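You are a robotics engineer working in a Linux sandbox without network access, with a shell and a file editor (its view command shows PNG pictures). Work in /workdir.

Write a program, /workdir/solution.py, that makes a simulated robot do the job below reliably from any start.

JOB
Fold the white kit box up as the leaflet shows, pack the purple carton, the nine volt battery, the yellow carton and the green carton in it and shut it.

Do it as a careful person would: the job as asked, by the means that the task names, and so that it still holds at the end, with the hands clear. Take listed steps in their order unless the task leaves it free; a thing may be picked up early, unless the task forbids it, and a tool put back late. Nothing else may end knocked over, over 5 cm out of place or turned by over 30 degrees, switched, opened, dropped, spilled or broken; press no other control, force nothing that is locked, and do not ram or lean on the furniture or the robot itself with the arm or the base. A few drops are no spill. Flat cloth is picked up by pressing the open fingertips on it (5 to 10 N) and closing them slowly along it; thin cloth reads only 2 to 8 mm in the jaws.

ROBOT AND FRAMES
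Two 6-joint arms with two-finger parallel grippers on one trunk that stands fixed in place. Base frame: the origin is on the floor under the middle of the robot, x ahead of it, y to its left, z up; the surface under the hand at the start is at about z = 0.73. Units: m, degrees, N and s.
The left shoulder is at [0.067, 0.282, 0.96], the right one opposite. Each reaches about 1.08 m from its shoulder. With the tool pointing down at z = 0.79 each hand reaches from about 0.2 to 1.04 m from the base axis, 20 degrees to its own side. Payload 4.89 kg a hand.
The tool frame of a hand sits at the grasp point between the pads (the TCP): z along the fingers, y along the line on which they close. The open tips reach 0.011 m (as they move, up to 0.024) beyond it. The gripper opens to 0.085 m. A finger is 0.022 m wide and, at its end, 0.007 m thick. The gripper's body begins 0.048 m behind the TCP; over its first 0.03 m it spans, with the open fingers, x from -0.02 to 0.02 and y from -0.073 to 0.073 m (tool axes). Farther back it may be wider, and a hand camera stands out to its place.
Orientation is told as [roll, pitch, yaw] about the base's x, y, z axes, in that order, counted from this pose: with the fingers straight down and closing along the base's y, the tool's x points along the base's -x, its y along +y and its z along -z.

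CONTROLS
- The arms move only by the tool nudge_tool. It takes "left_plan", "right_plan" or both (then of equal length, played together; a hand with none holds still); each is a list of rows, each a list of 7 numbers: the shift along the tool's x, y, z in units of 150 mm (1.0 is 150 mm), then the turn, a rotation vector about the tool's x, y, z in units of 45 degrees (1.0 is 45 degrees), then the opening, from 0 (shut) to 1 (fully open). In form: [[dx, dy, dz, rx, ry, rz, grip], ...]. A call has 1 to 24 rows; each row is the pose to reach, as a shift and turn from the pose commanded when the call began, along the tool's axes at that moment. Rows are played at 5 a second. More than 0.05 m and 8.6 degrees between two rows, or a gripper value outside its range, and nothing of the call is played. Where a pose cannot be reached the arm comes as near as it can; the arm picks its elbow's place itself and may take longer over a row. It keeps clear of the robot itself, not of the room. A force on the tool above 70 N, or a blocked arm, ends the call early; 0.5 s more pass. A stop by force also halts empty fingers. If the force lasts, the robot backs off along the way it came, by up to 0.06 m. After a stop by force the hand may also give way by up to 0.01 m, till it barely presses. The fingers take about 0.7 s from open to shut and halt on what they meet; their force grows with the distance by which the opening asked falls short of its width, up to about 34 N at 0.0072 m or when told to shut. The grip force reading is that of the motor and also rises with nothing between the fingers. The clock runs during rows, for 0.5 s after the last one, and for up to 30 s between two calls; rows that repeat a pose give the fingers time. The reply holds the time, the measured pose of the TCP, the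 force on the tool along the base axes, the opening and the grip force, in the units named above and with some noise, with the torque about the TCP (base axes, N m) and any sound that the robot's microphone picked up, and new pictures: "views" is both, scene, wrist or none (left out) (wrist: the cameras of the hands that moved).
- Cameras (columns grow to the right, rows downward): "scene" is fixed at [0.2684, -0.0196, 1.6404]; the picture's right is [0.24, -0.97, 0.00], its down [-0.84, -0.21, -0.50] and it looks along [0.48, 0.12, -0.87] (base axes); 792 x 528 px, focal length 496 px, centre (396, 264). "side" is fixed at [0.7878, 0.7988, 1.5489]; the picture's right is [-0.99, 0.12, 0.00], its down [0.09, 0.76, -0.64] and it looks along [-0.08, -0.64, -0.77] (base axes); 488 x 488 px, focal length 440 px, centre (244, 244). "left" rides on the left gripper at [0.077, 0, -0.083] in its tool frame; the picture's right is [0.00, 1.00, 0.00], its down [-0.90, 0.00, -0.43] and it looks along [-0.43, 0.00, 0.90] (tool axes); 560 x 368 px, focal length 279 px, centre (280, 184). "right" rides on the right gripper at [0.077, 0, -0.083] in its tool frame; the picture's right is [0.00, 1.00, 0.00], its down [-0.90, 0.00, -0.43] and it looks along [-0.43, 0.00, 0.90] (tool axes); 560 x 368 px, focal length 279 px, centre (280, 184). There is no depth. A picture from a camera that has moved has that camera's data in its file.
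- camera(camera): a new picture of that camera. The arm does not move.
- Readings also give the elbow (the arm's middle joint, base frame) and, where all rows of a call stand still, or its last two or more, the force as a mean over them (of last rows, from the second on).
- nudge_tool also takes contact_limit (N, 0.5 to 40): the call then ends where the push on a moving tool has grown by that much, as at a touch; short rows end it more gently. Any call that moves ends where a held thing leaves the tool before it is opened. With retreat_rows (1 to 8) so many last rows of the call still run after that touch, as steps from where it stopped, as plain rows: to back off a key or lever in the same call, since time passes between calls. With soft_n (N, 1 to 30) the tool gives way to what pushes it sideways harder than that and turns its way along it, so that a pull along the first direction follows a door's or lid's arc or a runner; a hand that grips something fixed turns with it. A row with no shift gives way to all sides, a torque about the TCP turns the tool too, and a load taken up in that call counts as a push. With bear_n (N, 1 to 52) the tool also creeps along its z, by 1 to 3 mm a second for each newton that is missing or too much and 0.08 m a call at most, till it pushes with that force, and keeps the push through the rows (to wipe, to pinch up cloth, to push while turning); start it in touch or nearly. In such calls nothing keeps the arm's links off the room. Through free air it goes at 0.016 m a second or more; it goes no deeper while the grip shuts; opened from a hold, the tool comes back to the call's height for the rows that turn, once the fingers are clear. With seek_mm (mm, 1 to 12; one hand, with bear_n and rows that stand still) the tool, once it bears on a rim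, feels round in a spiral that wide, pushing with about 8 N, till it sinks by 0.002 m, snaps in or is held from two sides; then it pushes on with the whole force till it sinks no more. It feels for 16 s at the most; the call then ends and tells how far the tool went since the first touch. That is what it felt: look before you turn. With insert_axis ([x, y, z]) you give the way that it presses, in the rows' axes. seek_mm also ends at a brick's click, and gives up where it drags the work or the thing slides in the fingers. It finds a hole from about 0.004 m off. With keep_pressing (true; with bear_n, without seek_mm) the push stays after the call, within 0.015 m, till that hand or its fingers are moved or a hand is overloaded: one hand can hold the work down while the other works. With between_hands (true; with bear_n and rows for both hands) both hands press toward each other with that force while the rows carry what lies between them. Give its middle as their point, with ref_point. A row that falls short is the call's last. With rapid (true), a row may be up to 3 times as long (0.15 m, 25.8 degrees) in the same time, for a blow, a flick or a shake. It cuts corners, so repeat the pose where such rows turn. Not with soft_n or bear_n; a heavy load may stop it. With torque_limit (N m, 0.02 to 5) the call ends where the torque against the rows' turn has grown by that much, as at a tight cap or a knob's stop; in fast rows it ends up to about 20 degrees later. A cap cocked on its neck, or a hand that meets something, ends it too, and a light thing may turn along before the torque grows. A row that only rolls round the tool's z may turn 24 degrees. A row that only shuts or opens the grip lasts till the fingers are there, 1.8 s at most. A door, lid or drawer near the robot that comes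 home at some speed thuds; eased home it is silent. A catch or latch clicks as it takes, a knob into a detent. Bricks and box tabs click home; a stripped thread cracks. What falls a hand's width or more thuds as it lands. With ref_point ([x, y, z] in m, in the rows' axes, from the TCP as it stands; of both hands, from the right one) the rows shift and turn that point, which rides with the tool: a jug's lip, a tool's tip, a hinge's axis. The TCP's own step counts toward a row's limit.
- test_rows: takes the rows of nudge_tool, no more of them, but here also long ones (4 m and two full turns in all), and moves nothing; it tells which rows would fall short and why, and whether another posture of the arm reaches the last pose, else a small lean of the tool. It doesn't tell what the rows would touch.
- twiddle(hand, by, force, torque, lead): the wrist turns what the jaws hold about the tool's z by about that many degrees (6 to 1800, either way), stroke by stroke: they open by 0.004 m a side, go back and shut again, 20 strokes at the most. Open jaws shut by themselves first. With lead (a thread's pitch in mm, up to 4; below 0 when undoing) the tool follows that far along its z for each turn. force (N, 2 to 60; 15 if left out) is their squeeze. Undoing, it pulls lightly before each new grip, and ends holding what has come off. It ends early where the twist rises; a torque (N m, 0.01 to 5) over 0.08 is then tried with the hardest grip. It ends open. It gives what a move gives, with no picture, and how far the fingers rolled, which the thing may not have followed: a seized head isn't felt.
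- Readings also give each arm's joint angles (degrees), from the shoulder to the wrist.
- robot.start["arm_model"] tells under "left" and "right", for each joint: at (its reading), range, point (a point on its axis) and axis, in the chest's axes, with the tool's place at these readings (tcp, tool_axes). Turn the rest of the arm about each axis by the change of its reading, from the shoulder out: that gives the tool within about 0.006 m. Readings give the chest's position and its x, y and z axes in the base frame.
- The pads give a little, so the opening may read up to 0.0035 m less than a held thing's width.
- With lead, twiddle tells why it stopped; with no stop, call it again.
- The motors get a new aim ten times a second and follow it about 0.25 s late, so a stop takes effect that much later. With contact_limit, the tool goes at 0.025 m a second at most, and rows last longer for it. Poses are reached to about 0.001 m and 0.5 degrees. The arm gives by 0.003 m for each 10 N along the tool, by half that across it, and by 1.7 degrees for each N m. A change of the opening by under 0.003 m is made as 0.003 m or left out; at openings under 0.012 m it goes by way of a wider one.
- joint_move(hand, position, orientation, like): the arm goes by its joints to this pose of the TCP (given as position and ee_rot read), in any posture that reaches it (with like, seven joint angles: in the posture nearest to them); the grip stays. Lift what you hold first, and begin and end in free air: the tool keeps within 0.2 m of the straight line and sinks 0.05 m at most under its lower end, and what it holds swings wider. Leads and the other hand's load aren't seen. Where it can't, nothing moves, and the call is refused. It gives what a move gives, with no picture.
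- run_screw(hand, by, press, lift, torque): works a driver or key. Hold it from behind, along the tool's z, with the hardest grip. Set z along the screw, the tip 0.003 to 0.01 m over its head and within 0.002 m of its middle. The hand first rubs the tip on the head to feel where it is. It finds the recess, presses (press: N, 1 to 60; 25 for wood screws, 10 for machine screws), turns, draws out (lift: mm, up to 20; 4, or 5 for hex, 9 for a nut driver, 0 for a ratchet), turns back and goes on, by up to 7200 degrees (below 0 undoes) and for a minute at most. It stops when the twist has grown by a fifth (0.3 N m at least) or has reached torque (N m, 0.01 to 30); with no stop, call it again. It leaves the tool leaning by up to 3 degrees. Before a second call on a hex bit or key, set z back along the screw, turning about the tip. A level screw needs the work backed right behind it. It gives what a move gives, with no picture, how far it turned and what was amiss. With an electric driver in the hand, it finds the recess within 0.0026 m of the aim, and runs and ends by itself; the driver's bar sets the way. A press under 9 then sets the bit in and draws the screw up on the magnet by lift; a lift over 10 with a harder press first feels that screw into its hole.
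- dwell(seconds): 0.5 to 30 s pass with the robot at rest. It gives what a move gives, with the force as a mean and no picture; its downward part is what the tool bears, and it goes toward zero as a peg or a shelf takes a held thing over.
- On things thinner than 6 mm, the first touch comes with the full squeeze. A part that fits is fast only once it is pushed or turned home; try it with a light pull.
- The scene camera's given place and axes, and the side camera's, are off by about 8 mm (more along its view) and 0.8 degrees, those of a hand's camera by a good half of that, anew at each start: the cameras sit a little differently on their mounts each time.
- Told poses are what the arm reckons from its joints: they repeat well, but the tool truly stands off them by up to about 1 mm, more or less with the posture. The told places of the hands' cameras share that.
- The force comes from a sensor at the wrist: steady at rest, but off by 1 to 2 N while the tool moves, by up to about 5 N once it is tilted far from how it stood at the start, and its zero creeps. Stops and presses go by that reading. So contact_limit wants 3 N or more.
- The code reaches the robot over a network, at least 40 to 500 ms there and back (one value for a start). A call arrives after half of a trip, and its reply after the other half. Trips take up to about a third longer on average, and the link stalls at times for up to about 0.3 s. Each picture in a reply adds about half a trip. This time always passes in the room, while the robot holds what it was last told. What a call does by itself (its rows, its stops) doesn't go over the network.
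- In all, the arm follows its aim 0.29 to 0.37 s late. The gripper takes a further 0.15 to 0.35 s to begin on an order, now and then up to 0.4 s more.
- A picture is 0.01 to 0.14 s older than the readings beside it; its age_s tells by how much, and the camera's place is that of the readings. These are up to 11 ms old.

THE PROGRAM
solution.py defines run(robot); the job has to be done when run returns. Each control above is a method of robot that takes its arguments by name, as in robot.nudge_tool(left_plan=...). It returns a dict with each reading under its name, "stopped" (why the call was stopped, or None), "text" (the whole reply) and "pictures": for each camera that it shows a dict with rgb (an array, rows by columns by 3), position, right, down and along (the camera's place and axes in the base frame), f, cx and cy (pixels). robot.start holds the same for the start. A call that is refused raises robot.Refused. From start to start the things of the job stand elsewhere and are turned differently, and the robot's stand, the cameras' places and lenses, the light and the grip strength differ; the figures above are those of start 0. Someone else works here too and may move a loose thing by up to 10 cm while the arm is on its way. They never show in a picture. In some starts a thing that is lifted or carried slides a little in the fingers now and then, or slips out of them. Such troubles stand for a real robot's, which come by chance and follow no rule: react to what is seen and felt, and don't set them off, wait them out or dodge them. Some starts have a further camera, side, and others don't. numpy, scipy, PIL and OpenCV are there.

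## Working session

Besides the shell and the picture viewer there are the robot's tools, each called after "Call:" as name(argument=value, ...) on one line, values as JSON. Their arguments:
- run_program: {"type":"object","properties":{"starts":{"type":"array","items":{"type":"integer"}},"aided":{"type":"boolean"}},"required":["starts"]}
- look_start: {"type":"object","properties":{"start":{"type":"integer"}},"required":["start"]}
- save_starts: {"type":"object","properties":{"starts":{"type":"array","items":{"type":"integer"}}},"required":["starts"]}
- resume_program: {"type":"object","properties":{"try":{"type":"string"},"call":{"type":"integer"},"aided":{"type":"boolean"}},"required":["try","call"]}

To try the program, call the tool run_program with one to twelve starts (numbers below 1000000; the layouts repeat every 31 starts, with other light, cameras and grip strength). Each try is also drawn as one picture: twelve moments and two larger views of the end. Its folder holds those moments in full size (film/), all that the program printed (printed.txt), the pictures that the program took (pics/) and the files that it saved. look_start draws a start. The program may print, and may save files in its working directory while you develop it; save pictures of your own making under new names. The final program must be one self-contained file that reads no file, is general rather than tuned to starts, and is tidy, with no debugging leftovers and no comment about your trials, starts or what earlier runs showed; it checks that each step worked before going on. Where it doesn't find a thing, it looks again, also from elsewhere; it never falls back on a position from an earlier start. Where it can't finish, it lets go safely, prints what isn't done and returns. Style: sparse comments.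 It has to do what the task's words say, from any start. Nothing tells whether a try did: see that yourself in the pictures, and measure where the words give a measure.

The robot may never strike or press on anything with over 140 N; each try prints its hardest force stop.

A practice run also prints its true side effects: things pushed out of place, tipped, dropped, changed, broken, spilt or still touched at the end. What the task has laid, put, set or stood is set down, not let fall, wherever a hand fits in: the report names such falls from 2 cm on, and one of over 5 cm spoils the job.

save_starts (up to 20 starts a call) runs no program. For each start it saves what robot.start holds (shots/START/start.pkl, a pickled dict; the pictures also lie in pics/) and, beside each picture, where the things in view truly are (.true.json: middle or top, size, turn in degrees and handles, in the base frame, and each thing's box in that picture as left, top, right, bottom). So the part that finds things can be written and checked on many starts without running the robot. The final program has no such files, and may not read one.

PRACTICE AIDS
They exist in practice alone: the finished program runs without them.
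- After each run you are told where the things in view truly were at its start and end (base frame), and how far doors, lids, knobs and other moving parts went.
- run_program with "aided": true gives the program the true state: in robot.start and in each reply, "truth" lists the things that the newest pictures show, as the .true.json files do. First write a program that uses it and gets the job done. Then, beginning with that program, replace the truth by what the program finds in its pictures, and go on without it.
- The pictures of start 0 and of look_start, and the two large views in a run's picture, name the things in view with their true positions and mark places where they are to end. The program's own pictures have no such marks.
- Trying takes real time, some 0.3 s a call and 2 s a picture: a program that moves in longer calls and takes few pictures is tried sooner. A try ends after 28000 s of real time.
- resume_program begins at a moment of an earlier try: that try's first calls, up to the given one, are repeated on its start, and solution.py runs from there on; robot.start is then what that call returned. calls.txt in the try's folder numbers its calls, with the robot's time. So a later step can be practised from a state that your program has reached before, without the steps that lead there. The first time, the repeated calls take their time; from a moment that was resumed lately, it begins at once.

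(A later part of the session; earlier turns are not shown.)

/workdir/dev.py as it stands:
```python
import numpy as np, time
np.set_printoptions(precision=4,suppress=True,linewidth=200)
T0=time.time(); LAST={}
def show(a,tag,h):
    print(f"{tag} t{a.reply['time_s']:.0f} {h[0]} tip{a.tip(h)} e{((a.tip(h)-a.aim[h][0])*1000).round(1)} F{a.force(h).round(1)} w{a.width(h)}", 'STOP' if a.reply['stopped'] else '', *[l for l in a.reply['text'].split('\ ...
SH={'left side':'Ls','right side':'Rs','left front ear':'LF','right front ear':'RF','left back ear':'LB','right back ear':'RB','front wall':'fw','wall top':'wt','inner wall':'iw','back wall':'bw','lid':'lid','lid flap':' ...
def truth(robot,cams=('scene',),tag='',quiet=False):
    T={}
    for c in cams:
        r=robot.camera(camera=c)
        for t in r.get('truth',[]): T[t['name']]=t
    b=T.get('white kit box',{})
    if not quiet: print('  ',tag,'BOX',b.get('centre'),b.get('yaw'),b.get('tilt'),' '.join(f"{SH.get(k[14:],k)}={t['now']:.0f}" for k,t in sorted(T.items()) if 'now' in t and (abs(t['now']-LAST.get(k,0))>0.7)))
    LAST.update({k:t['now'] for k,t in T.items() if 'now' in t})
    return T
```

```bash
cd /workdir; cat fold.py; cat /tmp/flap_pack_shut.py
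```

```text
from motion import *
from dev import show, truth

CARD = 0.003
HALF_X, HALF_Y = 0.0864, 0.0817
WALL, EAR_Y = 0.048, 0.0783
SIDE_LENGTH, WING_LENGTH, FRONT_LENGTH = 0.0486, 0.040, 0.102
WING_X, LID_Y, FLAP_Y = 0.082, 0.1295, 0.2825
TABLE = 0.73


class Frame:
    """The box's axes: x away from the robot, y from the front wall to the lid."""

    def __init__(self, centre, toward_lid):
        self.o = np.array([centre[0], centre[1], TABLE])
        self.y = unit(toward_lid)
        self.x = np.cross(self.y, Z) * np.sign(self.y[1])
        self.front, self.back = ("right", "left") if self.y[1] > 0 else ("left", "right")

    def at(self, x, y, z=0.0):
        return self.o + x * self.x + y * self.y + z * Z


class Folder:
    def __init__(self, arms, box):
        self.a, self.box = arms, box

    def look(self, tag):
        truth(self.a.robot, ('left', 'right'), tag)

    def park(self, hand):
        a = self.a
        a.go(hand, *a.route(hand, np.array([0.62, 0.36 * SIDE[hand], TABLE + 0.1]), DOWN, 0.0, TABLE + 0.085))

    def hold(self, hand, point, rot, width=OPEN, force=30, height=0.085):
        a = self.a
        lean = -rot[:, 2] * [1, 1, 0]
        rest = point + Z * (CARD + PAD * np.linalg.norm(lean))
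        a.go(hand, *a.route(hand, rest + 0.02 * Z, rot, width, TABLE + height), (rest + 0.006 * Z,), settle=2)
        self.bear(hand, force)

    def let_go(self, hand):
        a = self.a
        a.sync(hand)
        a.go(hand, (a.aim[hand][0] + 0.025 * Z,), (a.aim[hand][0] + 0.1 * Z,), settle=2, check=False)
        a.sync(hand)

    def preload(self, hand, tip, out, push, free, force):
        """Steps the finger against an edge until it bears `force`; returns where it aims and where the edge is."""
        a = self.a
        for _ in range(7):
            a.go(hand, (tip(out),), settle=2)
            felt = (free - a.force(hand)) @ push
            if felt > force - 1.5:
                return out, (tip(0) - a.tip(hand)) @ push
            out -= np.clip((force - felt) / 3600, 0.001, 0.004 if felt > 2 else 0.003)
        raise Trouble("the card's edge was not felt")

    def prise(self, hand, hinge, push, length, rot, preload=17, angle=38):
        """Presses on the panel's edge and takes it up by friction, so that it stays ajar."""
        a = self.a
        def tip(out, z): return hinge * [1, 1, 0] - push * (out + PAD) + z * Z
        a.go(hand, *a.route(hand, tip(length + 0.007, TABLE + 0.028), rot, 0.0, TABLE + 0.085), settle=2)
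        free = a.force(hand)
        touched = a.touch(hand, -0.034 * Z)
        floor = a.aim[hand][0][2]
        if not touched or abs(floor - TABLE) > 0.0025:
            raise Trouble("no bare table beside the card")
        out, edge = self.preload(hand, lambda out: tip(out, floor - 0.0003), length - 0.001, push, free, preload)
        print('edge', out, edge, length)
        def arc(t): return tip(edge - length * (1 - np.cos(t)) - (edge - out) * (1 - 0.7 * np.sin(t)), floor + length * np.sin(t))
        a.go(hand, *[(arc(t),) for t in np.radians(np.linspace(4, angle, 9))], step=0.006, settle=2)
        show(a, 'lifted', hand)
        self.look('lifted')
        a.go(hand, (tip(edge + 0.003, floor + length * np.sin(np.radians(angle))),), (tip(edge + 0.005, floor + 0.0008),), step=0.012)
        return floor, edge, free

    def overfold(self, hand, hinge, push, length, top, camera_side, leans):
        a = self.a
        def pose(angle):
            t, rot = np.radians(angle), tool(camera_side, -push * np.interp(angle, [90, 150], leans))
            back = hinge + (length - 0.0115) * (Z * np.sin(t) - push * np.cos(t)) - CARD / 2 * (push * np.sin(t) + Z * np.cos(t))
            return back - rot[:, 0] * np.sign(rot[:, 0] @ push) * PAD, rot
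        a.go(hand, pose(90), settle=2, step=0.006)
        show(a, '90', hand)
        if abs(a.force(hand) @ push) < 1.5: raise Trouble('the panel did not come up')
        a.go(hand, *map(pose, np.linspace(90, top, int((top - 90) / 6) + 2)), settle=3, step=0.006)
        show(a, 'top', hand)
        if top > 120: a.robot.dwell(seconds=7)
        self.look('top')
        a.go(hand, *map(pose, np.linspace(top, 75, int((top - 75) / 9) + 2)), (hinge - push * 0.055 + Z * (length + 0.01),))
        self.look('rest')

    def fold_flat(self, hand, hinge, push, length, top, camera_side):
        a, rot = self.a, tool(camera_side)
        floor, edge, free = self.prise(hand, hinge, push, length, rot)
        self.look('ajar')
        def tip(out, z): return hinge * [1, 1, 0] - push * (out + PAD) + z * Z
        out, edge = self.preload(hand, lambda out: tip(out, floor + 0.0008), edge - 0.002, push, free, 6)
        print('edge2', out, edge)
        slip = length * np.cos(np.radians(15)) + 0.0005 - edge
        way = [(tip((length - 0.002) * np.cos(t) + 0.0015 * np.sin(t) - slip, floor + length * np.sin(t) - 0.009),) for t in np.radians(np.arange(20, 75, 10))]
        a.go(hand, *way, step=0.005)
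        self.overfold(hand, hinge + push * np.clip(slip, -0.003, 0.003), push, length, top, camera_side, (0, 10))

    def fold_overhanging(self, hand, hinge, push, length, top):
        a = self.a
        way = []
        for angle in range(0, 81, 10):
            t = np.radians(angle)
            rot = tool(-push, -push * (40 - angle * 0.22))
            corner = hinge + length * (Z * np.sin(t) - push * np.cos(t)) - CARD / 2 * (push * np.sin(t) + Z * np.cos(t))
            way.append((corner + 0.011 * rot[:, 2] + PAD * rot[:, 0], rot))
        a.go(hand, *a.route(hand, way[0][0] - 0.018 * push - 0.006 * Z, way[0][1], 0.0, TABLE + 0.06), (way[0][0] - 0.006 * Z,))
        a.go(hand, *way, step=0.006)
        self.overfold(hand, hinge, push, length, top, -push, (22, 20))

    def far_side(self):
        b = self.box
        self.hold(b.back, b.at(-0.055, 0), tool(-b.x, -25 * b.x))
        self.fold_flat(b.front, b.at(HALF_X, 0, CARD / 2), -b.x, SIDE_LENGTH, 166, -b.x)
        self.park(b.front)
        self.let_go(b.back)
        self.park(b.back)

    def near_side(self):
        b = self.box
        self.hold(b.front, b.at(0.03, 0), tool(-b.x, 20 * b.x))
        self.fold_overhanging(b.back, b.at(-HALF_X, 0, CARD / 2), b.x, SIDE_LENGTH, 166)
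        self.park(b.back)
        self.let_go(b.front)
        self.park(b.front)

    def ear(self, hand, across, along, top=153, first=-62, stay=0):
        a, b = self.a, self.box
        inward, outward = -across * b.x, along * b.y
        pivot = b.at(across * HALF_X, along * EAR_Y, 0.016)
        def tip(angle):
            t = np.radians(angle)
            ahead = inward * np.cos(t) - outward * np.sin(t)
            gap = CARD / 2 + PAD * abs(np.cos(t)) + 0.007 * abs(np.sin(t))
            return pivot + 0.038 * (outward * np.cos(t) + inward * np.sin(t)) - gap * ahead
        a.go(hand, *a.route(hand, tip(first), tool(-b.x), 0.0, TABLE + 0.085))
        a.go(hand, *[(tip(t),) for t in np.linspace(first + 12, top, 18)], settle=2)
        if stay: a.robot.dwell(seconds=stay); self.look('top')
        show(a, 'ear', hand)
        a.go(hand, *[(tip(t),) for t in np.linspace(top, 55, 7)], (tip(55) + 0.07 * Z,))
        self.look('rest')

    def ears(self, along):
        b = self.box
        pusher, holder = (b.front, b.back) if along < 0 else (b.back, b.front)
        self.hold(holder, b.at(0, -along * 0.15), tool(-along * b.y), 0.07, 20)
        for across in (1, -1):
            self.ear(pusher, across, along)
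        self.park(pusher)
        self.let_go(holder)
        self.park(holder)

    def raise_front(self):
        a, b = self.a, self.box
        hand, hinge, rot = b.front, b.at(0, -HALF_Y, CARD / 2), tool(-b.y)
        self.hold(b.back, b.at(0, 0.022), tool(b.y, 27 * b.y), 0.06)
        floor, edge, free = self.prise(hand, hinge - 0.053 * b.y, b.y, FRONT_LENGTH - 0.053, rot, 16, 36)
        self.look('ajar')
        def tip(out, z): return (hinge * [1, 1, 0] - b.y * (out + PAD) + Z * (floor + z),)
        for pts in ([(0.0995, 0.0008), (0.097, 0.009), (0.0935, 0.017), (0.089, 0.026), (0.084, 0.035), (0.076, 0.047), (0.066, 0.058)], [(0.055, 0.064), (0.043, 0.067), (0.015, 0.067), (0.0, 0.068)]):
            a.go(hand, *[tip(*p) for p in pts], step=0.005, settle=2)
            show(a, str(pts[-1]), hand); self.look('')
        a.go(hand, tip(0.08, 0.072))
        self.look('rest')

    def roll_over(self):
        a, b = self.a, self.box
        hand, hinge = b.front, b.at(0, -HALF_Y)
        def pose(out, height, lean, width):
            rot = tool(-b.x, -lean * b.y)
            across = rot[:, 1] * np.sign(rot[:, 1] @ b.y)
            return hinge - out * b.y + height * Z + across * width / 2, rot, width
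        a.go(hand, pose(0.125, 0.05, 55, 0.04), pose(0.125, 0.02, 55, 0.04), settle=2)
        for pts in ([(0.075, 0.02, 55, 0.04), (0.055, 0.023, 55, 0.04), (0.04, 0.027, 55, 0.04), (0.02, 0.033, 55, 0.042), (0.001, 0.037, 55, 0.046), (0.001, 0.035, 38, 0.048)],
                    [(0.001, 0.031, 23, 0.047), (0.001, 0.027, 13, 0.039), (0.001, 0.024, 8, 0.029)], [(0.001, 0.023, 4, 0.019), (0.001, 0.024, 2, 0.014)], [(-0.0032, 0.026, 0, 0.0)], [(-0.0032, -0.005, 0, 0.0)]):
            for k in range(3):
                if a.go(hand, *[pose(*p) for p in pts], step=0.005, turn=4, settle=3, check=False): break
                print(a.reply['stopped']); pts=pts[-1:]
            show(a, str(pts[-1]), hand); self.look('')
        a.sync(hand)
        a.grip(hand, 0.03, check=False)
        self.look('open')

    def seat(self):
        a, b = self.a, self.box
        hand, top = b.front, b.at(0, -0.0765, 0.053)
        a.go(hand, *a.route(hand, top + 0.012 * Z, tool(-b.x), 0.0, TABLE + 0.07))
        a.touch(hand, -0.018 * Z, 5)
        show(a, 'touch', hand)
        for n in (20, 35):
            a.go(hand, (), (), (), (), bear_n=n); show(a, 'seat', hand); self.look(''); a.sync(hand)
        a.shift(hand, 0.025 * Z, check=False); a.sync(hand)
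        self.look('seated')

    def pinch_front(self):
        a, b = self.a, self.box
        a.go(b.front, *a.route(b.front, b.at(0, -0.0784, 0.012), tool(-b.x), 0.03, TABLE + 0.075))
        a.grip(b.front, 0.0)
        show(a, 'pinch', b.front)

    def raise_back(self):
        a, b = self.a, self.box
        hand, rot = b.back, tool(-b.x, -50 * b.x)
        def tip(angle):
            t = np.radians(angle)
            normal = Z * np.cos(t) - b.y * np.sin(t)
            edge = b.at(-HALF_X, HALF_Y + 0.036 * np.cos(t), CARD / 2 + 0.036 * np.sin(t)) - CARD / 2 * normal
            push = unit(b.x * np.cos(t) + np.tan(np.radians(50)) * normal)
            return edge - push * (PAD * abs(push @ rot[:, 0]) + 0.007 * abs(push @ rot[:, 1])) + min(0.011 + angle / 5000, 0.016) * rot[:, 2]
        start = tip(0) - 0.005 * Z
        a.go(hand, *a.route(hand, start - 0.022 * b.x, rot, 0.0, TABLE + 0.07), (start,))
        for t0 in (0, 30, 62):
            a.go(hand, *[(tip(t),) for t in np.linspace(t0, t0 + 31, 6)], settle=2); show(a, 'raise', hand); self.look('')
        a.robot.dwell(seconds=10); show(a, 'dwelt', hand)
        a.go(hand, *[(tip(t),) for t in np.linspace(90, 28, 7)], (tip(28) - 0.04 * b.x,))
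        self.look('rest')

    def bear(self, hand, force):
        a = self.a
        if not a.touch(hand, -0.02 * Z, 5):
            raise Trouble("no card under the holding hand")
        a.go(hand, (), (), (), bear_n=force, keep_pressing=True, insert_axis=list(a.aim[hand][1].T @ -Z))
        show(a, 'hold', hand)

    def near_wing(self):
        b = self.box
        self.fold_overhanging(b.front, b.at(-WING_X, 0.22, CARD / 2), b.x, WING_LENGTH, 170)
        self.park(b.front)
        self.let_go(b.back)
        self.park(b.back)

    def far_wing(self):
        b = self.box
        self.fold_flat(b.back, b.at(WING_X, 0.22, CARD / 2), -b.x, WING_LENGTH, 170, -b.x)
        self.park(b.back)
        self.let_go(b.front)

    def flap(self, top):
        b = self.box
        self.fold_flat(b.back, b.at(-0.03, FLAP_Y, CARD / 2), -b.y, WING_LENGTH, top, b.y)
        self.park(b.back)
        self.let_go(b.front)
        self.park(b.front)

    def shut(self):
        a, b = self.a, self.box
        front, back = b.front, b.back
        def corner(y, z, lean=35):
            rot = tool(-b.y, -lean * b.y)
            return b.at(0, y, z) + PAD * rot[:, 0], rot, 0.07
        def behind(angle, along, ahead=0.0, tilt=38):
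            wall, lid = np.radians([min(angle, 90), angle])
            rot = tool(b.y, tilt * b.y)
            point = b.at(0, HALF_Y + WALL * np.cos(wall) + along * np.cos(lid) + CARD / 2 * np.sin(lid) - ahead,
                         CARD / 2 + WALL * np.sin(wall) + along * np.sin(lid) - CARD / 2 * np.cos(lid))
            return point + PAD * rot[:, 0], rot, 0.07
        def on_lid(e, along=0.035, ahead=0.001): return behind(180 - e, along, ahead, np.clip(e - 5, 20, 38))
        def step(tag, ways, **kw):
            a.play({h: list(w) + [(), ()] for h, w in ways.items()}, **kw)
            for h in ways: show(a, tag, h)
            truth(a.robot, ('scene', 'left', 'right'))
        a.go(front, *a.route(front, *corner(-0.095, 0.044), TABLE + 0.1), settle=3); a.sync(front)
        a.go(front, corner(-0.0835, 0.044), settle=2)
        tip, rot, width = behind(35, 0.018)
        a.go(back, *a.route(back, tip + 0.16 * b.y, rot, width, TABLE + 0.22), (tip + 0.01 * b.y,), settle=3); a.sync(back)
        step('wall', {back: [behind(t, 0.018) for t in np.linspace(35, 90, 12)]}, step=0.006)
        step('e60', {back: [on_lid(e, 0.018) for e in (85, 80, 75, 70, 65, 60)]}, step=0.004)
        step('e40', {back: [on_lid(e, s) for e, s in ((55, 0.021), (50, 0.025), (45, 0.029), (40, 0.033))]}, step=0.004)
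        step('e22', {back: [on_lid(e, s) for e, s in ((35, 0.038), (30, 0.043), (25, 0.048), (21, 0.052))]}, step=0.004)
        step('out', {front: [corner(-0.118, 0.044), corner(-0.118, 0.076, 0)]}, step=0.012); a.sync(front)
        step('flap1', {front: [corner(-0.1, 0.076, 0), corner(-0.087, 0.063, 0)]}, step=0.004)
        step('flap2', {front: [corner(-0.078, 0.058, 0), corner(-0.0705, 0.0555, 0)]}, step=0.004)
        step('e12', {back: [on_lid(e, 0.052) for e in (19, 16, 13)], front: [()]}, step=0.002)
        step('e6', {back: [on_lid(e, 0.052) for e in (11, 9, 7)], front: [()]}, step=0.002)
        step('e3', {back: [on_lid(e, 0.052) for e in (5, 3)], front: [()]}, step=0.002)
        step('off', {front: [corner(-0.1, 0.06, 0)]}, step=0.005)
        step('e0', {back: [on_lid(e, 0.052) for e in (3, 0)]})
        a.go(front, corner(-0.1, 0.09, 0), corner(-0.05, 0.075, 15))
        a.touch(front, -0.035 * Z, 12); show(a, 'press', front); self.look('')
        a.robot.dwell(seconds=5)
        step('up', {back: [(a.aim[back][0] + 0.1 * Z + 0.05 * b.y,)]}, step=0.015)
        step('up2', {front: [(a.aim[front][0] + 0.006 * Z,)]}, step=0.002)
        step('up3', {front: [(a.aim[front][0] + 0.05 * Z - 0.08 * b.y,)]}, step=0.01)
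        a.robot.dwell(seconds=20); truth(a.robot, ('scene', 'left', 'right'))
import sys; sys.path.insert(0,'/workdir')
from fold import *
def run(robot):
    a=Arms(robot); f=Folder(a,None)
    def loc():
        t=truth(robot,('scene','right'))['white kit box']; f.box=Frame(t['centre'],heading(t['yaw']+90)); return f.box
    b=loc()
    f.hold(b.front,b.at(0,0.18),tool(-b.y,-20*b.y),0.07,height=0.14); b=loc()
    f.flap(98); b=loc()
    f.pinch_front()
    a.go(b.front,(a.aim[b.front][0]-0.04*X,tool(-X)),step=0.005,settle=2); b=loc()
    for across in (1,-1): f.ear(b.back,across,1,164,50,7)
    a.sync(b.front); a.grip(b.front,0.03); f.park(b.back)
    f.hold(b.front,b.at(0,0),tool(-b.y,-15*b.y),0.06); b=loc()
    f.raise_back(); f.let_go(b.front); b=loc()
    for h in HANDS: a.go(h,*a.route(h,np.array([0.62,0.36*SIDE[h],0.9]),DOWN,0.0,0.85))
    for name,p,yaw,w,ht,slot in (('purple carton',(0.756,0.302),124,0.053,0.017,(-0.036,0.026)),('nine volt battery',(0.935,0.329),-139,0.026,0.018,(-0.036,-0.032)),('green carton',(0.946,-0.368),58,0.044,0.018,(0.036,0.028)),('yellow carton',(0.82,-0.385),38,0.036,0.02,(0.036,-0.028))):
        h='left' if p[1]>0 else 'right'
        for k in range(2):
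            R=tool(-heading(wrap(yaw,180))); tip=np.array([*p,TABLE+0.006])
            a.go(h,*a.route(h,tip+0.03*Z,R,w+0.02,0.8),settle=2)
            t=truth(robot,(h,),quiet=True)[name]; p,yaw=t['centre'][:2],t['yaw']
        R=tool(-heading(wrap(yaw,180))); tip=np.array([*p,TABLE+0.006])
        a.go(h,(tip+0.03*Z,R),(tip,),settle=2); f0=a.force(h); a.grip(h,w-0.007)
        a.shift(h,0.07*Z,settle=4); print(name,a.width(h),a.force(h)-f0)
        goal=b.at(*slot,0.0095); R=tool(-b.x)
        a.go(h,(np.array([0.62,0.3*SIDE[h],0.95]),R),(goal+0.21*Z,),(goal+0.01*Z,)); a.go(h,(goal,),step=0.004,settle=2); show(a,'set',h)
        a.grip(h,w+0.007); a.go(h,(goal+0.21*Z,),(np.array([0.62,0.36*SIDE[h],0.95]),))
    b=loc()
    f.shut()
```

```bash
cd /workdir; cat sight.py; cat solution.py
```

```text
import cv2
from scipy.optimize import least_squares, minimize
from motion import *

TABLE, CARD = 0.73, 0.003
HALF_X, HALF_Y = 0.0864, 0.0817
WALL, EAR_Y = 0.048, 0.0783
SIDE_LENGTH, WING_LENGTH, FRONT_LENGTH = 0.0486, 0.040, 0.102
WING_X, LID_Y, FLAP_Y = 0.082, 0.1295, 0.2825

# One half of each panel's free outline, front to back, in the box's axes.
OUTLINE = {
    "front": [(0, -0.1825), (0.031, -0.1825), (0.032, -0.1855), (0.064, -0.1855), (0.065, -0.1825), (0.081, -0.1825),
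              (0.0835, -0.14)],
    "side": [(0.09, -0.1385), (0.1228, -0.1385), (0.1328, -0.1175), (0.1328, -0.08), (0.1348, -0.079), (0.1348, 0.079),
             (0.1328, 0.08), (0.1328, 0.1135), (0.123, 0.1338), (0.09, 0.1338)],
    "wing": [(0.088, 0.1365), (0.1025, 0.146), (0.1223, 0.178), (0.1223, 0.2605), (0.086, 0.2752)],
    "flap": [(0.0775, 0.284), (0.066, 0.3226), (0, 0.3226)],
}
HALF = np.vstack(list(OUTLINE.values()))
BLANK = np.vstack([HALF, HALF[::-1] * [-1, 1]])
FINGER = np.array([(140, 220), (202, 220), (202, 290), (165, 368), (0, 368), (0, 292), (70, 290)])


class Frame:
    """The box's axes: x away from the robot, y from the front wall to the lid."""

    def __init__(self, pose):
        self.pose = np.array(pose, float)
        self.o, self.y = np.array([pose[0], pose[1], TABLE]), heading(pose[2])
        self.front, self.back = HANDS[::-1] if self.y[1] > 0 else HANDS
        self.x = np.cross(self.y, Z) * SIDE[self.back]
        self.axes = np.array([self.x, self.y, Z])

    def at(self, x, y, z=0.0):
        return self.place(np.array([x, y, z]))

    def place(self, points):
        return self.o + points @ self.axes[:np.shape(points)[-1]]

    def local(self, points):
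        return (points - self.o) @ self.axes.T


class Lens:
    """What has been learnt about one wrist camera: how it sits on its mount and what white looks like."""

    def __init__(self):
        self.mount, self.white = np.zeros(6), None


class View:
    def __init__(self, picture, lens):
        self.lens, self.rgb = lens, cv2.GaussianBlur(np.asarray(picture["rgb"], np.float32), (0, 0), 0.7)
        self.told = np.array(picture["position"])
        self.axes = np.column_stack([picture[k] for k in ("right", "down", "along")])
        self.f, self.centre = picture["f"], np.array([picture["cx"], picture["cy"]]) - 0.5
        self.clear = np.zeros(self.rgb.shape[:2], np.float32)
        self.clear[2:-6, 2:-2] = 1
        cv2.fillPoly(self.clear, [FINGER, FINGER * [-1, 1] + [self.rgb.shape[1], 0]], 0)
        if lens.white is None:
            blue = self.rgb[..., 2]
            lens.white = np.median(self.rgb[blue >= np.percentile(blue, 94)], axis=0)

    def project(self, points):
        mount = self.lens.mount
        p = ((points - self.told) @ self.axes - mount[:3]) @ Rotation.from_rotvec(mount[3:]).as_matrix()
        return self.centre + self.f * p[..., :2] / np.maximum(p[..., 2:], 1e-3)

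    def ground(self, pixel, height):
        mount = self.lens.mount
        eye = self.told + self.axes @ mount[:3]
        ray = self.axes @ Rotation.from_rotvec(mount[3:]).apply(np.append((pixel - self.centre) / self.f, 1))
        return eye + ray * (height - eye[2]) / ray[2]

    def sample(self, pixels):
        """Colours as parts of white, and whether they are in sight."""
        at = pixels.astype(np.float32).reshape(len(pixels), -1, 2)
        colour, seen = (cv2.remap(image, at, None, cv2.INTER_LINEAR) for image in (self.rgb, self.clear))
        return colour.reshape(*pixels.shape[:-1], 3) / self.lens.white, seen.reshape(pixels.shape[:-1]) > 0.99

    def colours(self, points):
        return self.sample(self.project(points))


CELL = 0.004
GRID = np.stack([*np.meshgrid(np.arange(0.3, 1.3, CELL), np.arange(-0.8, 0.8, CELL), indexing="ij"),
                 np.full((250, 400), TABLE)], axis=-1)


def cells(points):
    """Column and row in GRID."""
    return np.round((points[..., :2] - GRID[0, 0, :2]) / CELL).astype(np.int32)[..., ::-1]


def mosaic(views, measure):
    """The mean of a measure of colour over the views that show each cell, and how many do."""
    shots = [view.colours(GRID) for view in views]
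    count = sum(seen.astype(int) for _, seen in shots)
    return (sum(measure(colour) * seen for colour, seen in shots) / np.maximum(count, 1)).astype(np.float32), count


def cardness(colour):
    return np.clip((colour[..., 2] / np.maximum(colour[..., 0], 0.55) - 0.72) * 6, -1, 1)


def spot_blank(views):
    """A rough pose of the flat blank and how well it matches."""
    card, _ = mosaic(views, cardness)
    best, half = (-1.0, None), 92
    for yaw in range(1, 360, 2):
        shape = np.zeros((2 * half + 1,) * 2, np.float32)
        cv2.fillPoly(shape, [np.int32(np.round(Frame((0, 0, yaw)).place(BLANK)[:, 1::-1] / CELL)) + half], 1)
        rim = cv2.dilate(shape, np.ones((9, 9))) - shape
        score = cv2.filter2D(card, -1, shape / shape.sum() - rim / rim.sum(), borderType=cv2.BORDER_CONSTANT) / 2
        i = np.unravel_index(score.argmax(), score.shape)
        if score[i] > best[0]:
            best = score[i], (*GRID[i][:2], yaw)
    return Frame(best[1]), best[0]


def edge_points(lines, spacing=0.005):
    """Points along lines that have the card on their left, with the way out from it."""
    points, outward = [], []
    for line in lines:
        for p, q in zip(line[:-1], line[1:]):
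            count = int((np.linalg.norm(q - p) - 0.004) / spacing) + 1
            points += [(p + q) / 2 + (k - (count - 1) / 2) * spacing * unit(q - p) for k in range(count)]
            outward += [np.cross(unit(q - p), Z)] * count
    return np.array(points), np.array(outward)


def flat_edges(near=tuple(OUTLINE), far=tuple(OUTLINE)):
    raised = {name: np.column_stack([line, np.full(len(line), CARD)]) for name, line in OUTLINE.items()}
    return edge_points([raised[name] for name in far] + [raised[name][::-1] * [-1, 1, 1] for name in near])


def match_edges(view, points, outward, reach):
    """Where the white ends near each point: the pixels, the normals and which were found."""
    pixels = view.project(points)
    along = view.project(points + 0.001 * np.cross(Z, outward)) - pixels
    normal = along[:, ::-1] * [1, -1] / (np.linalg.norm(along, axis=1, keepdims=True) + 1e-9)
    normal *= np.sign(np.sum(normal * (view.project(points + 0.001 * outward) - pixels), axis=1, keepdims=True))
    steps = np.arange(-reach - 2, reach + 2.1, 0.5)
    colour, seen = view.sample(pixels[:, None] + steps[:, None] * normal[:, None])
    blue = colour[..., 2]
    drop = blue[:, :-4] - blue[:, 4:]
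    rows, i = np.arange(len(points)), drop[:, 1:-1].argmax(axis=1) + 1
    before, peak, after = drop[rows, i - 1], drop[rows, i], drop[rows, i + 1]
    offset = steps[i + 2] + 0.25 * np.clip((before - after) / np.minimum(before - 2 * peak + after, -1e-6), -1, 1)
    inside = colour[rows, np.maximum(i - 2, 0)]
    found = seen.all(axis=1) & (peak > 0.15 * inside[:, 2]) & (cardness(inside) > 0) & (peak >= np.maximum(before, after))
    return pixels + offset[:, None] * normal, normal, found


def fit_box(views, box, edges, lenses=(), reaches=(8, 4, 2)):
    """Refines the box's pose, and the mounts of `lenses`; also gives how many edge points agree."""
    points, outward = edges
    spread = np.tile([0.003] * 3 + [0.006] * 3, len(lenses))
    state = np.concatenate([box.pose] + [lens.mount for lens in lenses])

    def apply(state):
        for lens, mount in zip(lenses, state[3:].reshape(-1, 6)):
            lens.mount = mount
        return Frame(state[:3])

    def misses(state):
        placed = apply(state).place(points)
        return np.concatenate([np.sum((view.project(placed) - pixels) * normal, axis=1)[found]
                               for view, (pixels, normal, found) in zip(views, matches)])

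    for reach in reaches:
        frame = apply(state)
        matches = [match_edges(view, frame.place(points), outward @ frame.axes, reach) for view in views]
        state = least_squares(lambda s: np.concatenate([misses(s), 0.3 * (s[:3] - box.pose) / [0.01, 0.01, 3], s[3:] / spread]),
                              state, loss="soft_l1", f_scale=reach / 6, x_scale=np.append([0.002, 0.002, 0.5], spread)).x
    return apply(state), misses(state)


def fill(points, grow=0.0):
    """The cells inside a polygon, grown by so many metres."""
    mask = cv2.fillPoly(np.zeros(GRID.shape[:2], np.uint8), [cells(points)], 1)
    return distance_to(mask) <= grow


def distance_to(mask):
    return cv2.distanceTransform(np.uint8(mask == 0), cv2.DIST_L2, 5) * CELL


def chroma(colour):
    logs = np.log(colour + 0.02)
    return logs[..., ::2] - logs[..., 1:2]


def balance(views, box):
    """Takes each camera's white from the blank."""
    points = GRID[fill(box.place(0.8 * BLANK))]
    for lens in {view.lens for view in views}:
        shots = [view.colours(points) for view in views if view.lens is lens]
        lens.white = lens.white * np.percentile(np.vstack([colour[seen] for colour, seen in shots]), 60, axis=0)


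class Table:
    """The table's near edge, its right end, the bare wood and the leaflet."""

    def __init__(self, views, box):
        blank = fill(box.place(BLANK), 0.008)
        shots = [view.colours(GRID[fill(box.place(BLANK), 0.05) & ~blank]) for view in views]
        around = np.vstack([colour[seen] for colour, seen in shots])
        self.wood = np.median(around[(around[:, 0] > 1.3 * around[:, 2]) & (around[:, 0] > 0.4)], axis=0)
        share, count = mosaic(views, self.woodness)
        signs, middle = np.where((count > 0) & ~blank, 2 * share - 1, 0), box.at(0, 0.07)
        self.inward, self.edge = self._border(signs, middle, np.arange(-60, 60, 0.5), 0.34)
        self.along, self.end = self._border(signs, middle, [bearing(self.inward) + 90], 0.7)
        self.top = self.inside(GRID) > 0
        self.bare = self.top & ((share > 0.3) | blank)
        grey, _ = mosaic(views, lambda colour: np.linalg.norm(chroma(colour), axis=-1) < 0.2)
        paper = cv2.morphologyEx(np.uint8(self.top & ~self.bare & (grey > 0.4)), cv2.MORPH_OPEN, np.ones((17, 17)))
        for _ in range(8):
            paper = cv2.dilate(paper, np.ones((3, 3))) & ~self.bare
        self.leaflet = distance_to(paper)

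    def inside(self, points):
        return np.minimum(points @ self.inward - self.edge, points @ self.along - self.end)

    def woodness(self, colour):
        tint = np.linalg.norm(chroma(colour) - chroma(self.wood), axis=-1)
        return np.clip((0.27 - tint) / 0.1, 0, 1) * np.clip((colour[..., 0] / self.wood[0] - 0.45) / 0.2, 0, 1)

    @staticmethod
    def _border(signs, middle, angles, farthest):
        """The straight line behind which the wood begins: its inward normal and its offset."""
        points, values, best = GRID[signs != 0] - middle, signs[signs != 0], (-np.inf,)
        for angle in angles:
            profile, bins = np.histogram(points @ heading(angle), np.arange(-farthest, 0, 0.002), weights=values)
            score = np.convolve(profile, np.repeat([1, -1], 12), "valid")
            best = max(best, (score.max(), angle, bins[score.argmax() + 12]))
        return heading(best[1]), middle @ heading(best[1]) + best[2]


def lookup(chart, points):
    column, row = np.moveaxis(np.clip(cells(points), 0, np.array(chart.shape[::-1]) - 1), -1, 0)
    return chart[row, column]


CORNERS = np.array([(x, y, z) for z in (0, 1) for x, y in ((0.5, 0.5), (-0.5, 0.5), (-0.5, -0.5), (0.5, -0.5))])


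class Item:
    def __init__(self, name, size, hues, saturation):
        self.name, self.size, self.hues, self.saturation = name, np.array(size), hues, saturation
        self.pose = None

    @property
    def foot(self):
        return np.array([self.pose[0], self.pose[1], TABLE])

    def corners(self, pose=None, lift=0.0):
        x, y, yaw = self.pose if pose is None else pose
        return [x, y, TABLE + lift] + (CORNERS * self.size) @ np.array([heading(yaw), heading(yaw + 90), Z])

    def sightings(self, view, lift=0.0):
        """Poses at which the item would fill a patch of its colour, with how well it does."""
        hsv = cv2.cvtColor(np.float32(view.rgb / view.lens.white), cv2.COLOR_RGB2HSV)
        mask = cv2.inRange(hsv, (self.hues[0], self.saturation, 0.08), (self.hues[1], 1, 9))
        mask = cv2.morphologyEx(cv2.medianBlur(mask, 3), cv2.MORPH_CLOSE, np.ones((5, 5)))
        shaded = cv2.inRange(hsv, (0, 0, 0), (360, 1, 0.27)) & np.uint8(255 * view.clear)
        for _ in range(int(0.011 * view.f / (view.told[2] - TABLE - lift))):
            mask |= cv2.dilate(mask, np.ones((3, 3))) & shaded
        for contour in cv2.findContours(mask, cv2.RETR_EXTERNAL, cv2.CHAIN_APPROX_SIMPLE)[0]:
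            patch = np.float32(cv2.convexHull(contour)[:, 0])
            area = cv2.contourArea(patch)
            if area < 100 or not view.sample(patch + 2 * np.sign(patch - patch.mean(axis=0)))[1].all():
                continue

            def overlap(pose):
                shape = cv2.convexHull(np.float32(view.project(self.corners(pose, lift))))
                common = cv2.intersectConvexConvex(shape, patch)[0]
                return common / (area + cv2.contourArea(shape) - common)

            middle = view.ground((patch.min(axis=0) + patch.max(axis=0)) / 2, TABLE + lift + self.size[2] / 2)
            guesses = sorted((np.append(middle[:2], yaw) for yaw in range(0, 180, 10)), key=overlap)
            if overlap(guesses[-1]) > 0.5:
                for guess in guesses[-1], guesses[-1] + [0, 0, 90]:
                    simplex = guess + np.vstack([np.zeros(3), np.diag([0.003, 0.003, 6])])
                    fit = minimize(lambda pose: -overlap(pose), guess, method="Nelder-Mead",
                                   options={"initial_simplex": simplex, "maxfev": 90})
                    yield -fit.fun, fit.x


def make_items():
    return [Item("purple carton", (0.060, 0.053, 0.017), (225, 280), 0.18),
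            Item("nine volt battery", (0.049, 0.026, 0.018), (175, 210), 0.25),
            Item("yellow carton", (0.062, 0.036, 0.020), (40, 58), 0.45),
            Item("green carton", (0.066, 0.044, 0.018), (120, 165), 0.2)]
import sys; sys.path.insert(0,'/workdir')
from motion import *
import pickle
def run(robot):
    a=Arms(robot); shots=[]; T={}
    def snap(h,tag):
        r=robot.camera(camera=h); shots.append(dict(r['pictures'][h],hand=h,tag=tag,tcp=a.tcp(h),rot=a.rot(h)))
        for t in r.get('truth',[]): T[t['name']]=t
    for tag,(x,y,z,lean) in enumerate(((0.62,0.24,1.03,5),(0.86,0.30,1.02,-5))):
        a.play({h:[(np.array([x,y*SIDE[h],z]),tool(-X,lean*X),OPEN),(),(),()] for h in HANDS},step=0.045)
        for h in HANDS: snap(h,tag)
    b=T['white kit box']; c=np.array(b['centre'])+0.07*heading(b['yaw']+90); c[0]=min(c[0],0.8)
    a.play({h:[(np.array([0.62,0.36*SIDE[h],0.98]),DOWN)] for h in HANDS},step=0.045)
    for h in HANDS:
        for k,(yaw,z) in enumerate(((75,0.2),(0,0.15),(-75,0.2))):
            d=heading(yaw*SIDE[h])
            a.go(h,(c*[1,1,0]+0.02*d+(0.73+z)*Z,tool(-d)),settle=3,step=0.045); snap(h,2+k)
        a.go(h,(np.array([0.62,0.36*SIDE[h],0.98]),DOWN),step=0.045)
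    pickle.dump((shots,T),open('survey.pkl','wb'))
```

```bash
cd /workdir; cat dev.py clear.py fake.py dry.py kin.py t_sight.py t_table.py; ls runs | tail -30; ls shots/0 shots/0/pics
```

```text
import numpy as np, time
np.set_printoptions(precision=4,suppress=True,linewidth=200)
T0=time.time(); LAST={}
def show(a,tag,h):
    print(f"{tag} t{a.reply['time_s']:.0f} {h[0]} tip{a.tip(h)} e{((a.tip(h)-a.aim[h][0])*1000).round(1)} F{a.force(h).round(1)} w{a.width(h)}", 'STOP' if a.reply['stopped'] else '', *[l for l in a.reply['text'].split('\n') if l and not l.startswith(('left','right','chest','time_s','truth'))][:2])
SH={'left side':'Ls','right side':'Rs','left front ear':'LF','right front ear':'RF','left back ear':'LB','right back ear':'RB','front wall':'fw','wall top':'wt','inner wall':'iw','back wall':'bw','lid':'lid','lid flap':'flap','left lid wing':'Lw','right lid wing':'Rw'}
def truth(robot,cams=('scene',),tag='',quiet=False):
    T={}
    for c in cams:
        r=robot.camera(camera=c)
        for t in r.get('truth',[]): T[t['name']]=t
    b=T.get('white kit box',{})
    if not quiet: print('  ',tag,'BOX',b.get('centre'),b.get('yaw'),b.get('tilt'),' '.join(f"{SH.get(k[14:],k)}={t['now']:.0f}" for k,t in sorted(T.items()) if 'now' in t and (abs(t['now']-LAST.get(k,0))>0.7)))
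    LAST.update({k:t['now'] for k,t in T.items() if 'now' in t})
    return T
import numpy as np, kin
from motion import *
def caps(h,tip,R,w):
    p=tip-tip_reach(w)*R[:,2]
    q,m,k=kin.ik(h,p,R); n=-k['n']*SIDE[h]; S=kin.SH[h]; e=k['elbow']; z=R[:,2]; x=R[:,0]; y=R[:,1]; W=k['W']; u=k['u']
    t=p+0.0237*z; hw=0.045+0.014*w/0.085
    C={'upper':(S+0.138*n,e+0.138*n,0.05),'elbow':(e+0.02*n,e+0.14*n,0.055),'fore':(e,k['p4'],0.04),'w1':(k['p4']-0.02*n,k['p4']+0.12*n,0.04),
       'w2':(k['p5']-0.01*u,k['p5']+0.11*u,0.04),'w3':(W-0.02*z,t-0.13*z,0.04),'link':(t-0.085*z-hw*y,t-0.085*z+hw*y,0.02),
       'cam':(t-0.122*z+0.085*x-0.01*y,t-0.122*z+0.085*x+0.01*y,0.022),'blk':(t-0.122*z-0.035*x,t-0.122*z+0.07*x,0.022),
       'f1':(tip-0.011*z+(w/2+0.002)*y,t-0.06*z+(w/2+0.01)*y,0.012),'f2':(tip-0.011*z-(w/2+0.002)*y,t-0.06*z-(w/2+0.01)*y,0.012)}
    return C,q,m
def segd(a,b,c,d):
    u=b-a; v=d-c; w=a-c; A=u@u;B=u@v;Cc=v@v;D=u@w;E=v@w; den=A*Cc-B*B
    s=np.clip((B*E-Cc*D)/den,0,1) if den>1e-12 else 0.
    t=np.clip((B*s+E)/Cc,0,1); s=np.clip((B*t-D)/A,0,1)
    return np.linalg.norm(w+s*u-t*v)
def clearance(L,Rr):
    a,ql,ml=caps('left',*L); b,qr,mr=caps('right',*Rr)
    best=min((segd(*a[i][:2],*b[j][:2])-a[i][2]-b[j][2],i,j) for i in a for j in b)
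    return best,ml,mr,ql,qr
if __name__=='__main__':
    c=np.array([0.726,-0.068,0.73])
    hold=(c+[0.03,0,0.006],tool(-X,20*X),0.085)
    R=tool(-X,-40*X); 
    for p in ([0.555,-0.047,0.868],[0.56,-0.068,0.72],[0.58,-0.068,0.72],[0.58,-0.02,0.72]):
        print(p,clearance((np.array(p),R,0),hold)[:3])
    for l in (12,20,30):
        print(l,clearance((c+[-0.07,0,0.025],tool(-X,-l*X),0),hold)[:3],clearance((c+[-0.1,0,0.04],tool(-X,-l*X),0),hold)[:3])
    print('far',clearance((c+[-0.05,0,0.006],tool(-X,-20*X),0.085),(c+[0.068,0,0.025],tool(-X),0))[:3])
"""Dry run: a robot that follows its rows exactly; logs clearances and reach margins per stage."""
import numpy as np, sys, collections
from scipy.spatial.transform import Rotation as Rot
from motion import *
import clear, kin
GRIP={'link','cam','blk','f1','f2'}
class Fake:
    def __init__(s):
        s.p={'left':np.array([0.6,0.33,0.95]),'right':np.array([0.6,-0.33,0.95])}; s.R={h:DOWN.copy() for h in HANDS}; s.w={h:0.085 for h in HANDS}
        s.t=0; s.start=s.reply(); s.stage=''; s.log=collections.OrderedDict()
    def reply(s,stopped=None):
        d={'stopped':stopped,'text':'','time_s':s.t,'pictures':{}}
        for h in HANDS:
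            d[h+'_position']=s.p[h].copy(); d[h+'_ee_rot']=Rot.from_matrix(s.R[h]@DOWN).as_euler('xyz',degrees=True); d[h+'_width']=s.w[h]; d[h+'_wrist_force']=np.zeros(3)
        return d
    def note(s):
        C={};L=s.log.setdefault(s.stage,dict(arm=(9,),grip=(9,),left=9,right=9,q6=0,q5=180,low=9))
        for h in HANDS:
            C[h],q,m=clear.caps(h,s.p[h]+tip_reach(s.w[h])*s.R[h][:,2],s.R[h],s.w[h]); L[h]=min(L[h],m); L['low']=min(L['low'],9,*[min(c[0][2],c[1][2])-c[2]-0.73 for k,c in C[h].items() if k not in('f1','f2') and max(c[0][0],c[1][0])>0.6]); L['q6']=max(L['q6'],abs(q[5])); L['q5']=min(L['q5'],q[4],180-q[4])
        for i,a in C['left'].items():
            for j,b in C['right'].items():
                if np.linalg.norm(a[0]+a[1]-b[0]-b[1])>1.0: continue
                d=clear.segd(*a[:2],*b[:2])-a[2]-b[2]; k='grip' if (i in GRIP or j in GRIP) and not {i,j}&{'upper','elbow','fore'} else 'arm'
                L[k]=min(L[k],(round(float(d),3),i,j))
    def nudge_tool(s,left_plan=None,right_plan=None,**kw):
        P={h:p for h,p in (('left',left_plan),('right',right_plan)) if p}; n=len(next(iter(P.values()))); o={h:(s.p[h].copy(),s.R[h].copy()) for h in P}
        stop=kw.get('contact_limit',99)<10
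        for h in P:
            r=np.vstack([np.zeros(7),P[h]])
            assert np.linalg.norm(np.diff(r[:,:3],axis=0),axis=1).max()*0.15<=0.05,(s.stage,'step')
            rr=Rot.from_rotvec(r[:,3:6]*45,degrees=True); assert np.degrees((rr[:-1].inv()*rr[1:]).magnitude()).max()<=8.6,(s.stage,'turn')
        for i in range(n//2+1 if stop else n):
            for h in P:
                r=np.array(P[h][i]); s.p[h]=o[h][0]+o[h][1]@r[:3]*0.15; s.R[h]=o[h][1]@Rot.from_rotvec(r[3:6]*45,degrees=True).as_matrix(); s.w[h]=r[6]*0.085
            s.note(); s.t+=0.2
        s.t+=0.8
        return s.reply('touch' if stop else None)
    def dwell(s,seconds): s.t+=seconds; return s.reply()
    def camera(s,camera): return s.reply()
    def report(s):
        for k,L in s.log.items(): print(f"{k:10s} arm{L['arm']} grip{L['grip']} reach L{L['left']:.3f} R{L['right']:.3f} q6 {L['q6']:.0f} q5 {L['q5']:.0f} low {L['low']:.3f}")
        print('time',round(s.t))
import sys,io,contextlib
from fake import *
import fold
def dry(c,yaw,stages):
    r=Fake(); a=Arms(r); f=fold.Folder(a,fold.Frame(c,heading(yaw+90)))
    with contextlib.redirect_stdout(io.StringIO()):
        for h in HANDS: f.park(h)
        for st in stages:
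            r.stage=st; eval('f.'+st)
    print('---',c,yaw); r.report()
if __name__=='__main__':
    for c in eval(sys.argv[1]): dry(c[:2],c[2] if len(c)>2 else 0,sys.argv[2:])
import numpy as np
SH={'left':np.array([0.06,0.42,0.96]),'right':np.array([0.06,-0.42,0.96])}
def ik(h,p,R):
    """joint angles (deg) in the start posture, margin of reach (m), and link points"""
    m=1 if h=='left' else -1
    z=R[:,2]; W=p-0.242*z; d=W-SH[h]
    r2=d[0]**2+d[1]**2-0.134**2
    if r2<=0: return None,-1,None
    a=np.arctan2(d[1],d[0])+m*np.arctan2(0.134,np.sqrt(r2))
    f=np.array([np.cos(a),np.sin(a),0]); n=np.array([-f[1],f[0],0])
    u=np.cross(z,n); s=np.linalg.norm(u); u/=s
    p5=W-0.0997*u; p4=p5+m*0.134*n; e=p4-SH[h]; x,zz=e@f,e[2]; D=np.hypot(x,zz)
    marg=0.8165-D
    c=np.clip((D*D-0.425**2-0.3922**2)/(2*0.425*0.3922),-1,1); q3=np.arccos(c)
    q2=np.arctan2(x,zz)-np.arctan2(0.3922*np.sin(q3),0.425+0.3922*c)
    q4=q2+q3-np.arctan2(-u[2],u@f)
    q5=np.degrees(np.arccos(np.clip(-m*z@n,-1,1)))
    q6=np.degrees(np.arctan2(np.cross(-u,R[:,0])@z,-u@R[:,0]))*-m
    el=SH[h]+0.425*(np.sin(q2)*f+np.cos(q2)*np.array([0,0,1]))
    return np.array([-m*np.degrees(a),np.degrees(q2),np.degrees(q3),np.degrees(q4),q5,q6]),marg,dict(elbow=el,p4=p4,p5=p5,W=W,n=n,u=u)
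if __name__=='__main__':
    from lib0 import *
    print(ik('right',np.array([0.8128,-0.1075,0.7564]),rot_of([0,0.1,90.1]))[:2],[13.1,57.9,60.6,118.5,90.1,-77.0])
    print(ik('left',np.array([0.6277,-0.0373,0.7656]),rot_of([0,0.1,0]))[:2],[28.2,46.8,81.6,128.3,89.9,28.2])
import pickle,glob,time,sys
from sight import *
np.set_printoptions(precision=2,suppress=True,linewidth=200)
def tyaw(T):
    b=T['white kit box']; c=np.array(b['centre']); Y0=b['yaw']+90; ds=[]
    for k in ('lid flap','lid','inner wall'):
        if 'white kit box '+k in T:
            d=np.array(T['white kit box '+k]['centre'])-c; ds.append((np.linalg.norm(d[:2])**2,wrap(bearing(d)-Y0,180)))
    return Y0+sum(w*x for w,x in ds)/sum(w for w,x in ds)
def load(s):
    S,T=pickle.load(open(f'/workdir/runs/040_start{s}/survey.pkl','rb')); L={h:Lens() for h in HANDS}
    return [View(p,L[p['hand']]) for p in S],L,T
STARTS=(0,3,8,11,17,20,21,25,29)
if __name__=='__main__':
  acc=[]
  for s in STARTS:
    V,L,T=load(s); t=time.time()
    b0,sc=spot_blank(V[:4]); t1=time.time()
    b,m=fit_box(V,b0,flat_edges(),list(L.values()),(12,8,4,2))
    c=np.array(T['white kit box']['centre'])
    print(s,round(float(sc),2),'err',b.local(c)[:2]*1000,round(wrap(b.pose[2]-tyaw(T)),2),len(m),round(float(np.std(m)),2),*[np.r_[l.mount[:3]*1000,np.degrees(l.mount[3:])].round(1) for l in L.values()],round(t1-t,1),round(time.time()-t1,1))
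    xs=np.arange(-0.15,0.15,0.0004); ys=np.arange(-0.2,0.34,0.0004)
    P=b.place(np.stack([*np.meshgrid(xs,ys,indexing='ij'),np.full((len(xs),len(ys)),CARD)],-1))
    for v in V[4:]:
        col,seen=v.colours(P); acc.append((col*seen[...,None],seen))
  im=sum(a for a,_ in acc)/np.maximum(sum(s.astype(int) for _,s in acc),1)[...,None]
  np.save('/tmp/avg.npy',im); im=np.uint8(np.clip(im*230,0,255)).copy()
  cv2.polylines(im,[np.int32((BLANK[:,::-1]-[-0.2,-0.15])/0.0004*8)],True,(255,0,0),1,cv2.LINE_AA,3)
  cv2.imwrite('/tmp/a.png',im[:,:,::-1])
from t_sight import *
ims=[]
for s in STARTS:
    V,L,T=load(s); b0,sc=spot_blank(V[:4]); balance(V,b0); b,m=fit_box(V,b0,flat_edges(),list(L.values()),(12,8,4,2))
    t=time.time(); tb=Table(V,b); out=[]
    for it in make_items():
        c=sorted([(q,p) for v in V for q,p in it.sightings(v) if tb.inside(np.append(p[:2],0))>0],key=lambda x:-x[0]); tr=T[it.name]
        wrong=[(round(float(q),2),p[:2].round(2)) for q,p in c if np.linalg.norm(p[:2]-tr['centre'][:2])>0.02][:1]
        out.append(f"{it.name[0]} {c[0][0]:.2f} {(c[0][1][:2]-tr['centre'][:2])*1000//1} {wrap(c[0][1][2]-tr['yaw'],180):.0f} {wrong or ''}" if c else 'NONE')
    print(s,round(tb.edge,3),round(tb.end,3),'|'.join(out),round(time.time()-t,1))
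    im=cv2.cvtColor(np.uint8(tb.bare*200),cv2.COLOR_GRAY2BGR); im[tb.leaflet==0]=(0,0,255); ims.append(im[::-1,::-1])
top=np.vstack([np.hstack(ims[i:i+3]) for i in (0,3,6)]); cr=[]
for s in (8,29,11,20):
    V,L,T=load(s)
    for k in ('nine volt battery','purple carton'):
        best=max(V,key=lambda v:v.colours(np.array([T[k]['centre']]))[1][0]/np.linalg.norm(v.told-T[k]['centre'])); p=best.project(np.array(T[k]['centre']))
        cr.append(cv2.resize(cv2.getRectSubPix(np.uint8(best.rgb),(75,75),tuple(p)),(150,150))[:,:,::-1])
cv2.imwrite('/tmp/a.png',np.vstack([top,np.hstack(cr)]))
022_start14
023_start14
024_start14
025_start14
026_start14
027_start14
028_start14
029_start14
030_start14
031_start14
032_start14
033_start14
034_start14
035_start14
036_start14
037_start14
038_start14
039_start14
040_start0
040_start11
040_start17
040_start20
040_start21
040_start25
040_start26
040_start28
040_start29
040_start3
040_start6
040_start8
shots/0:
pics
start.pkl

shots/0/pics:
000_left.json
000_left.png
000_left.true.json
000_right.json
000_right.png
000_right.true.json
000_scene.json
000_scene.png
000_scene.true.json
000_side.json
000_side.png
000_side.true.json
```

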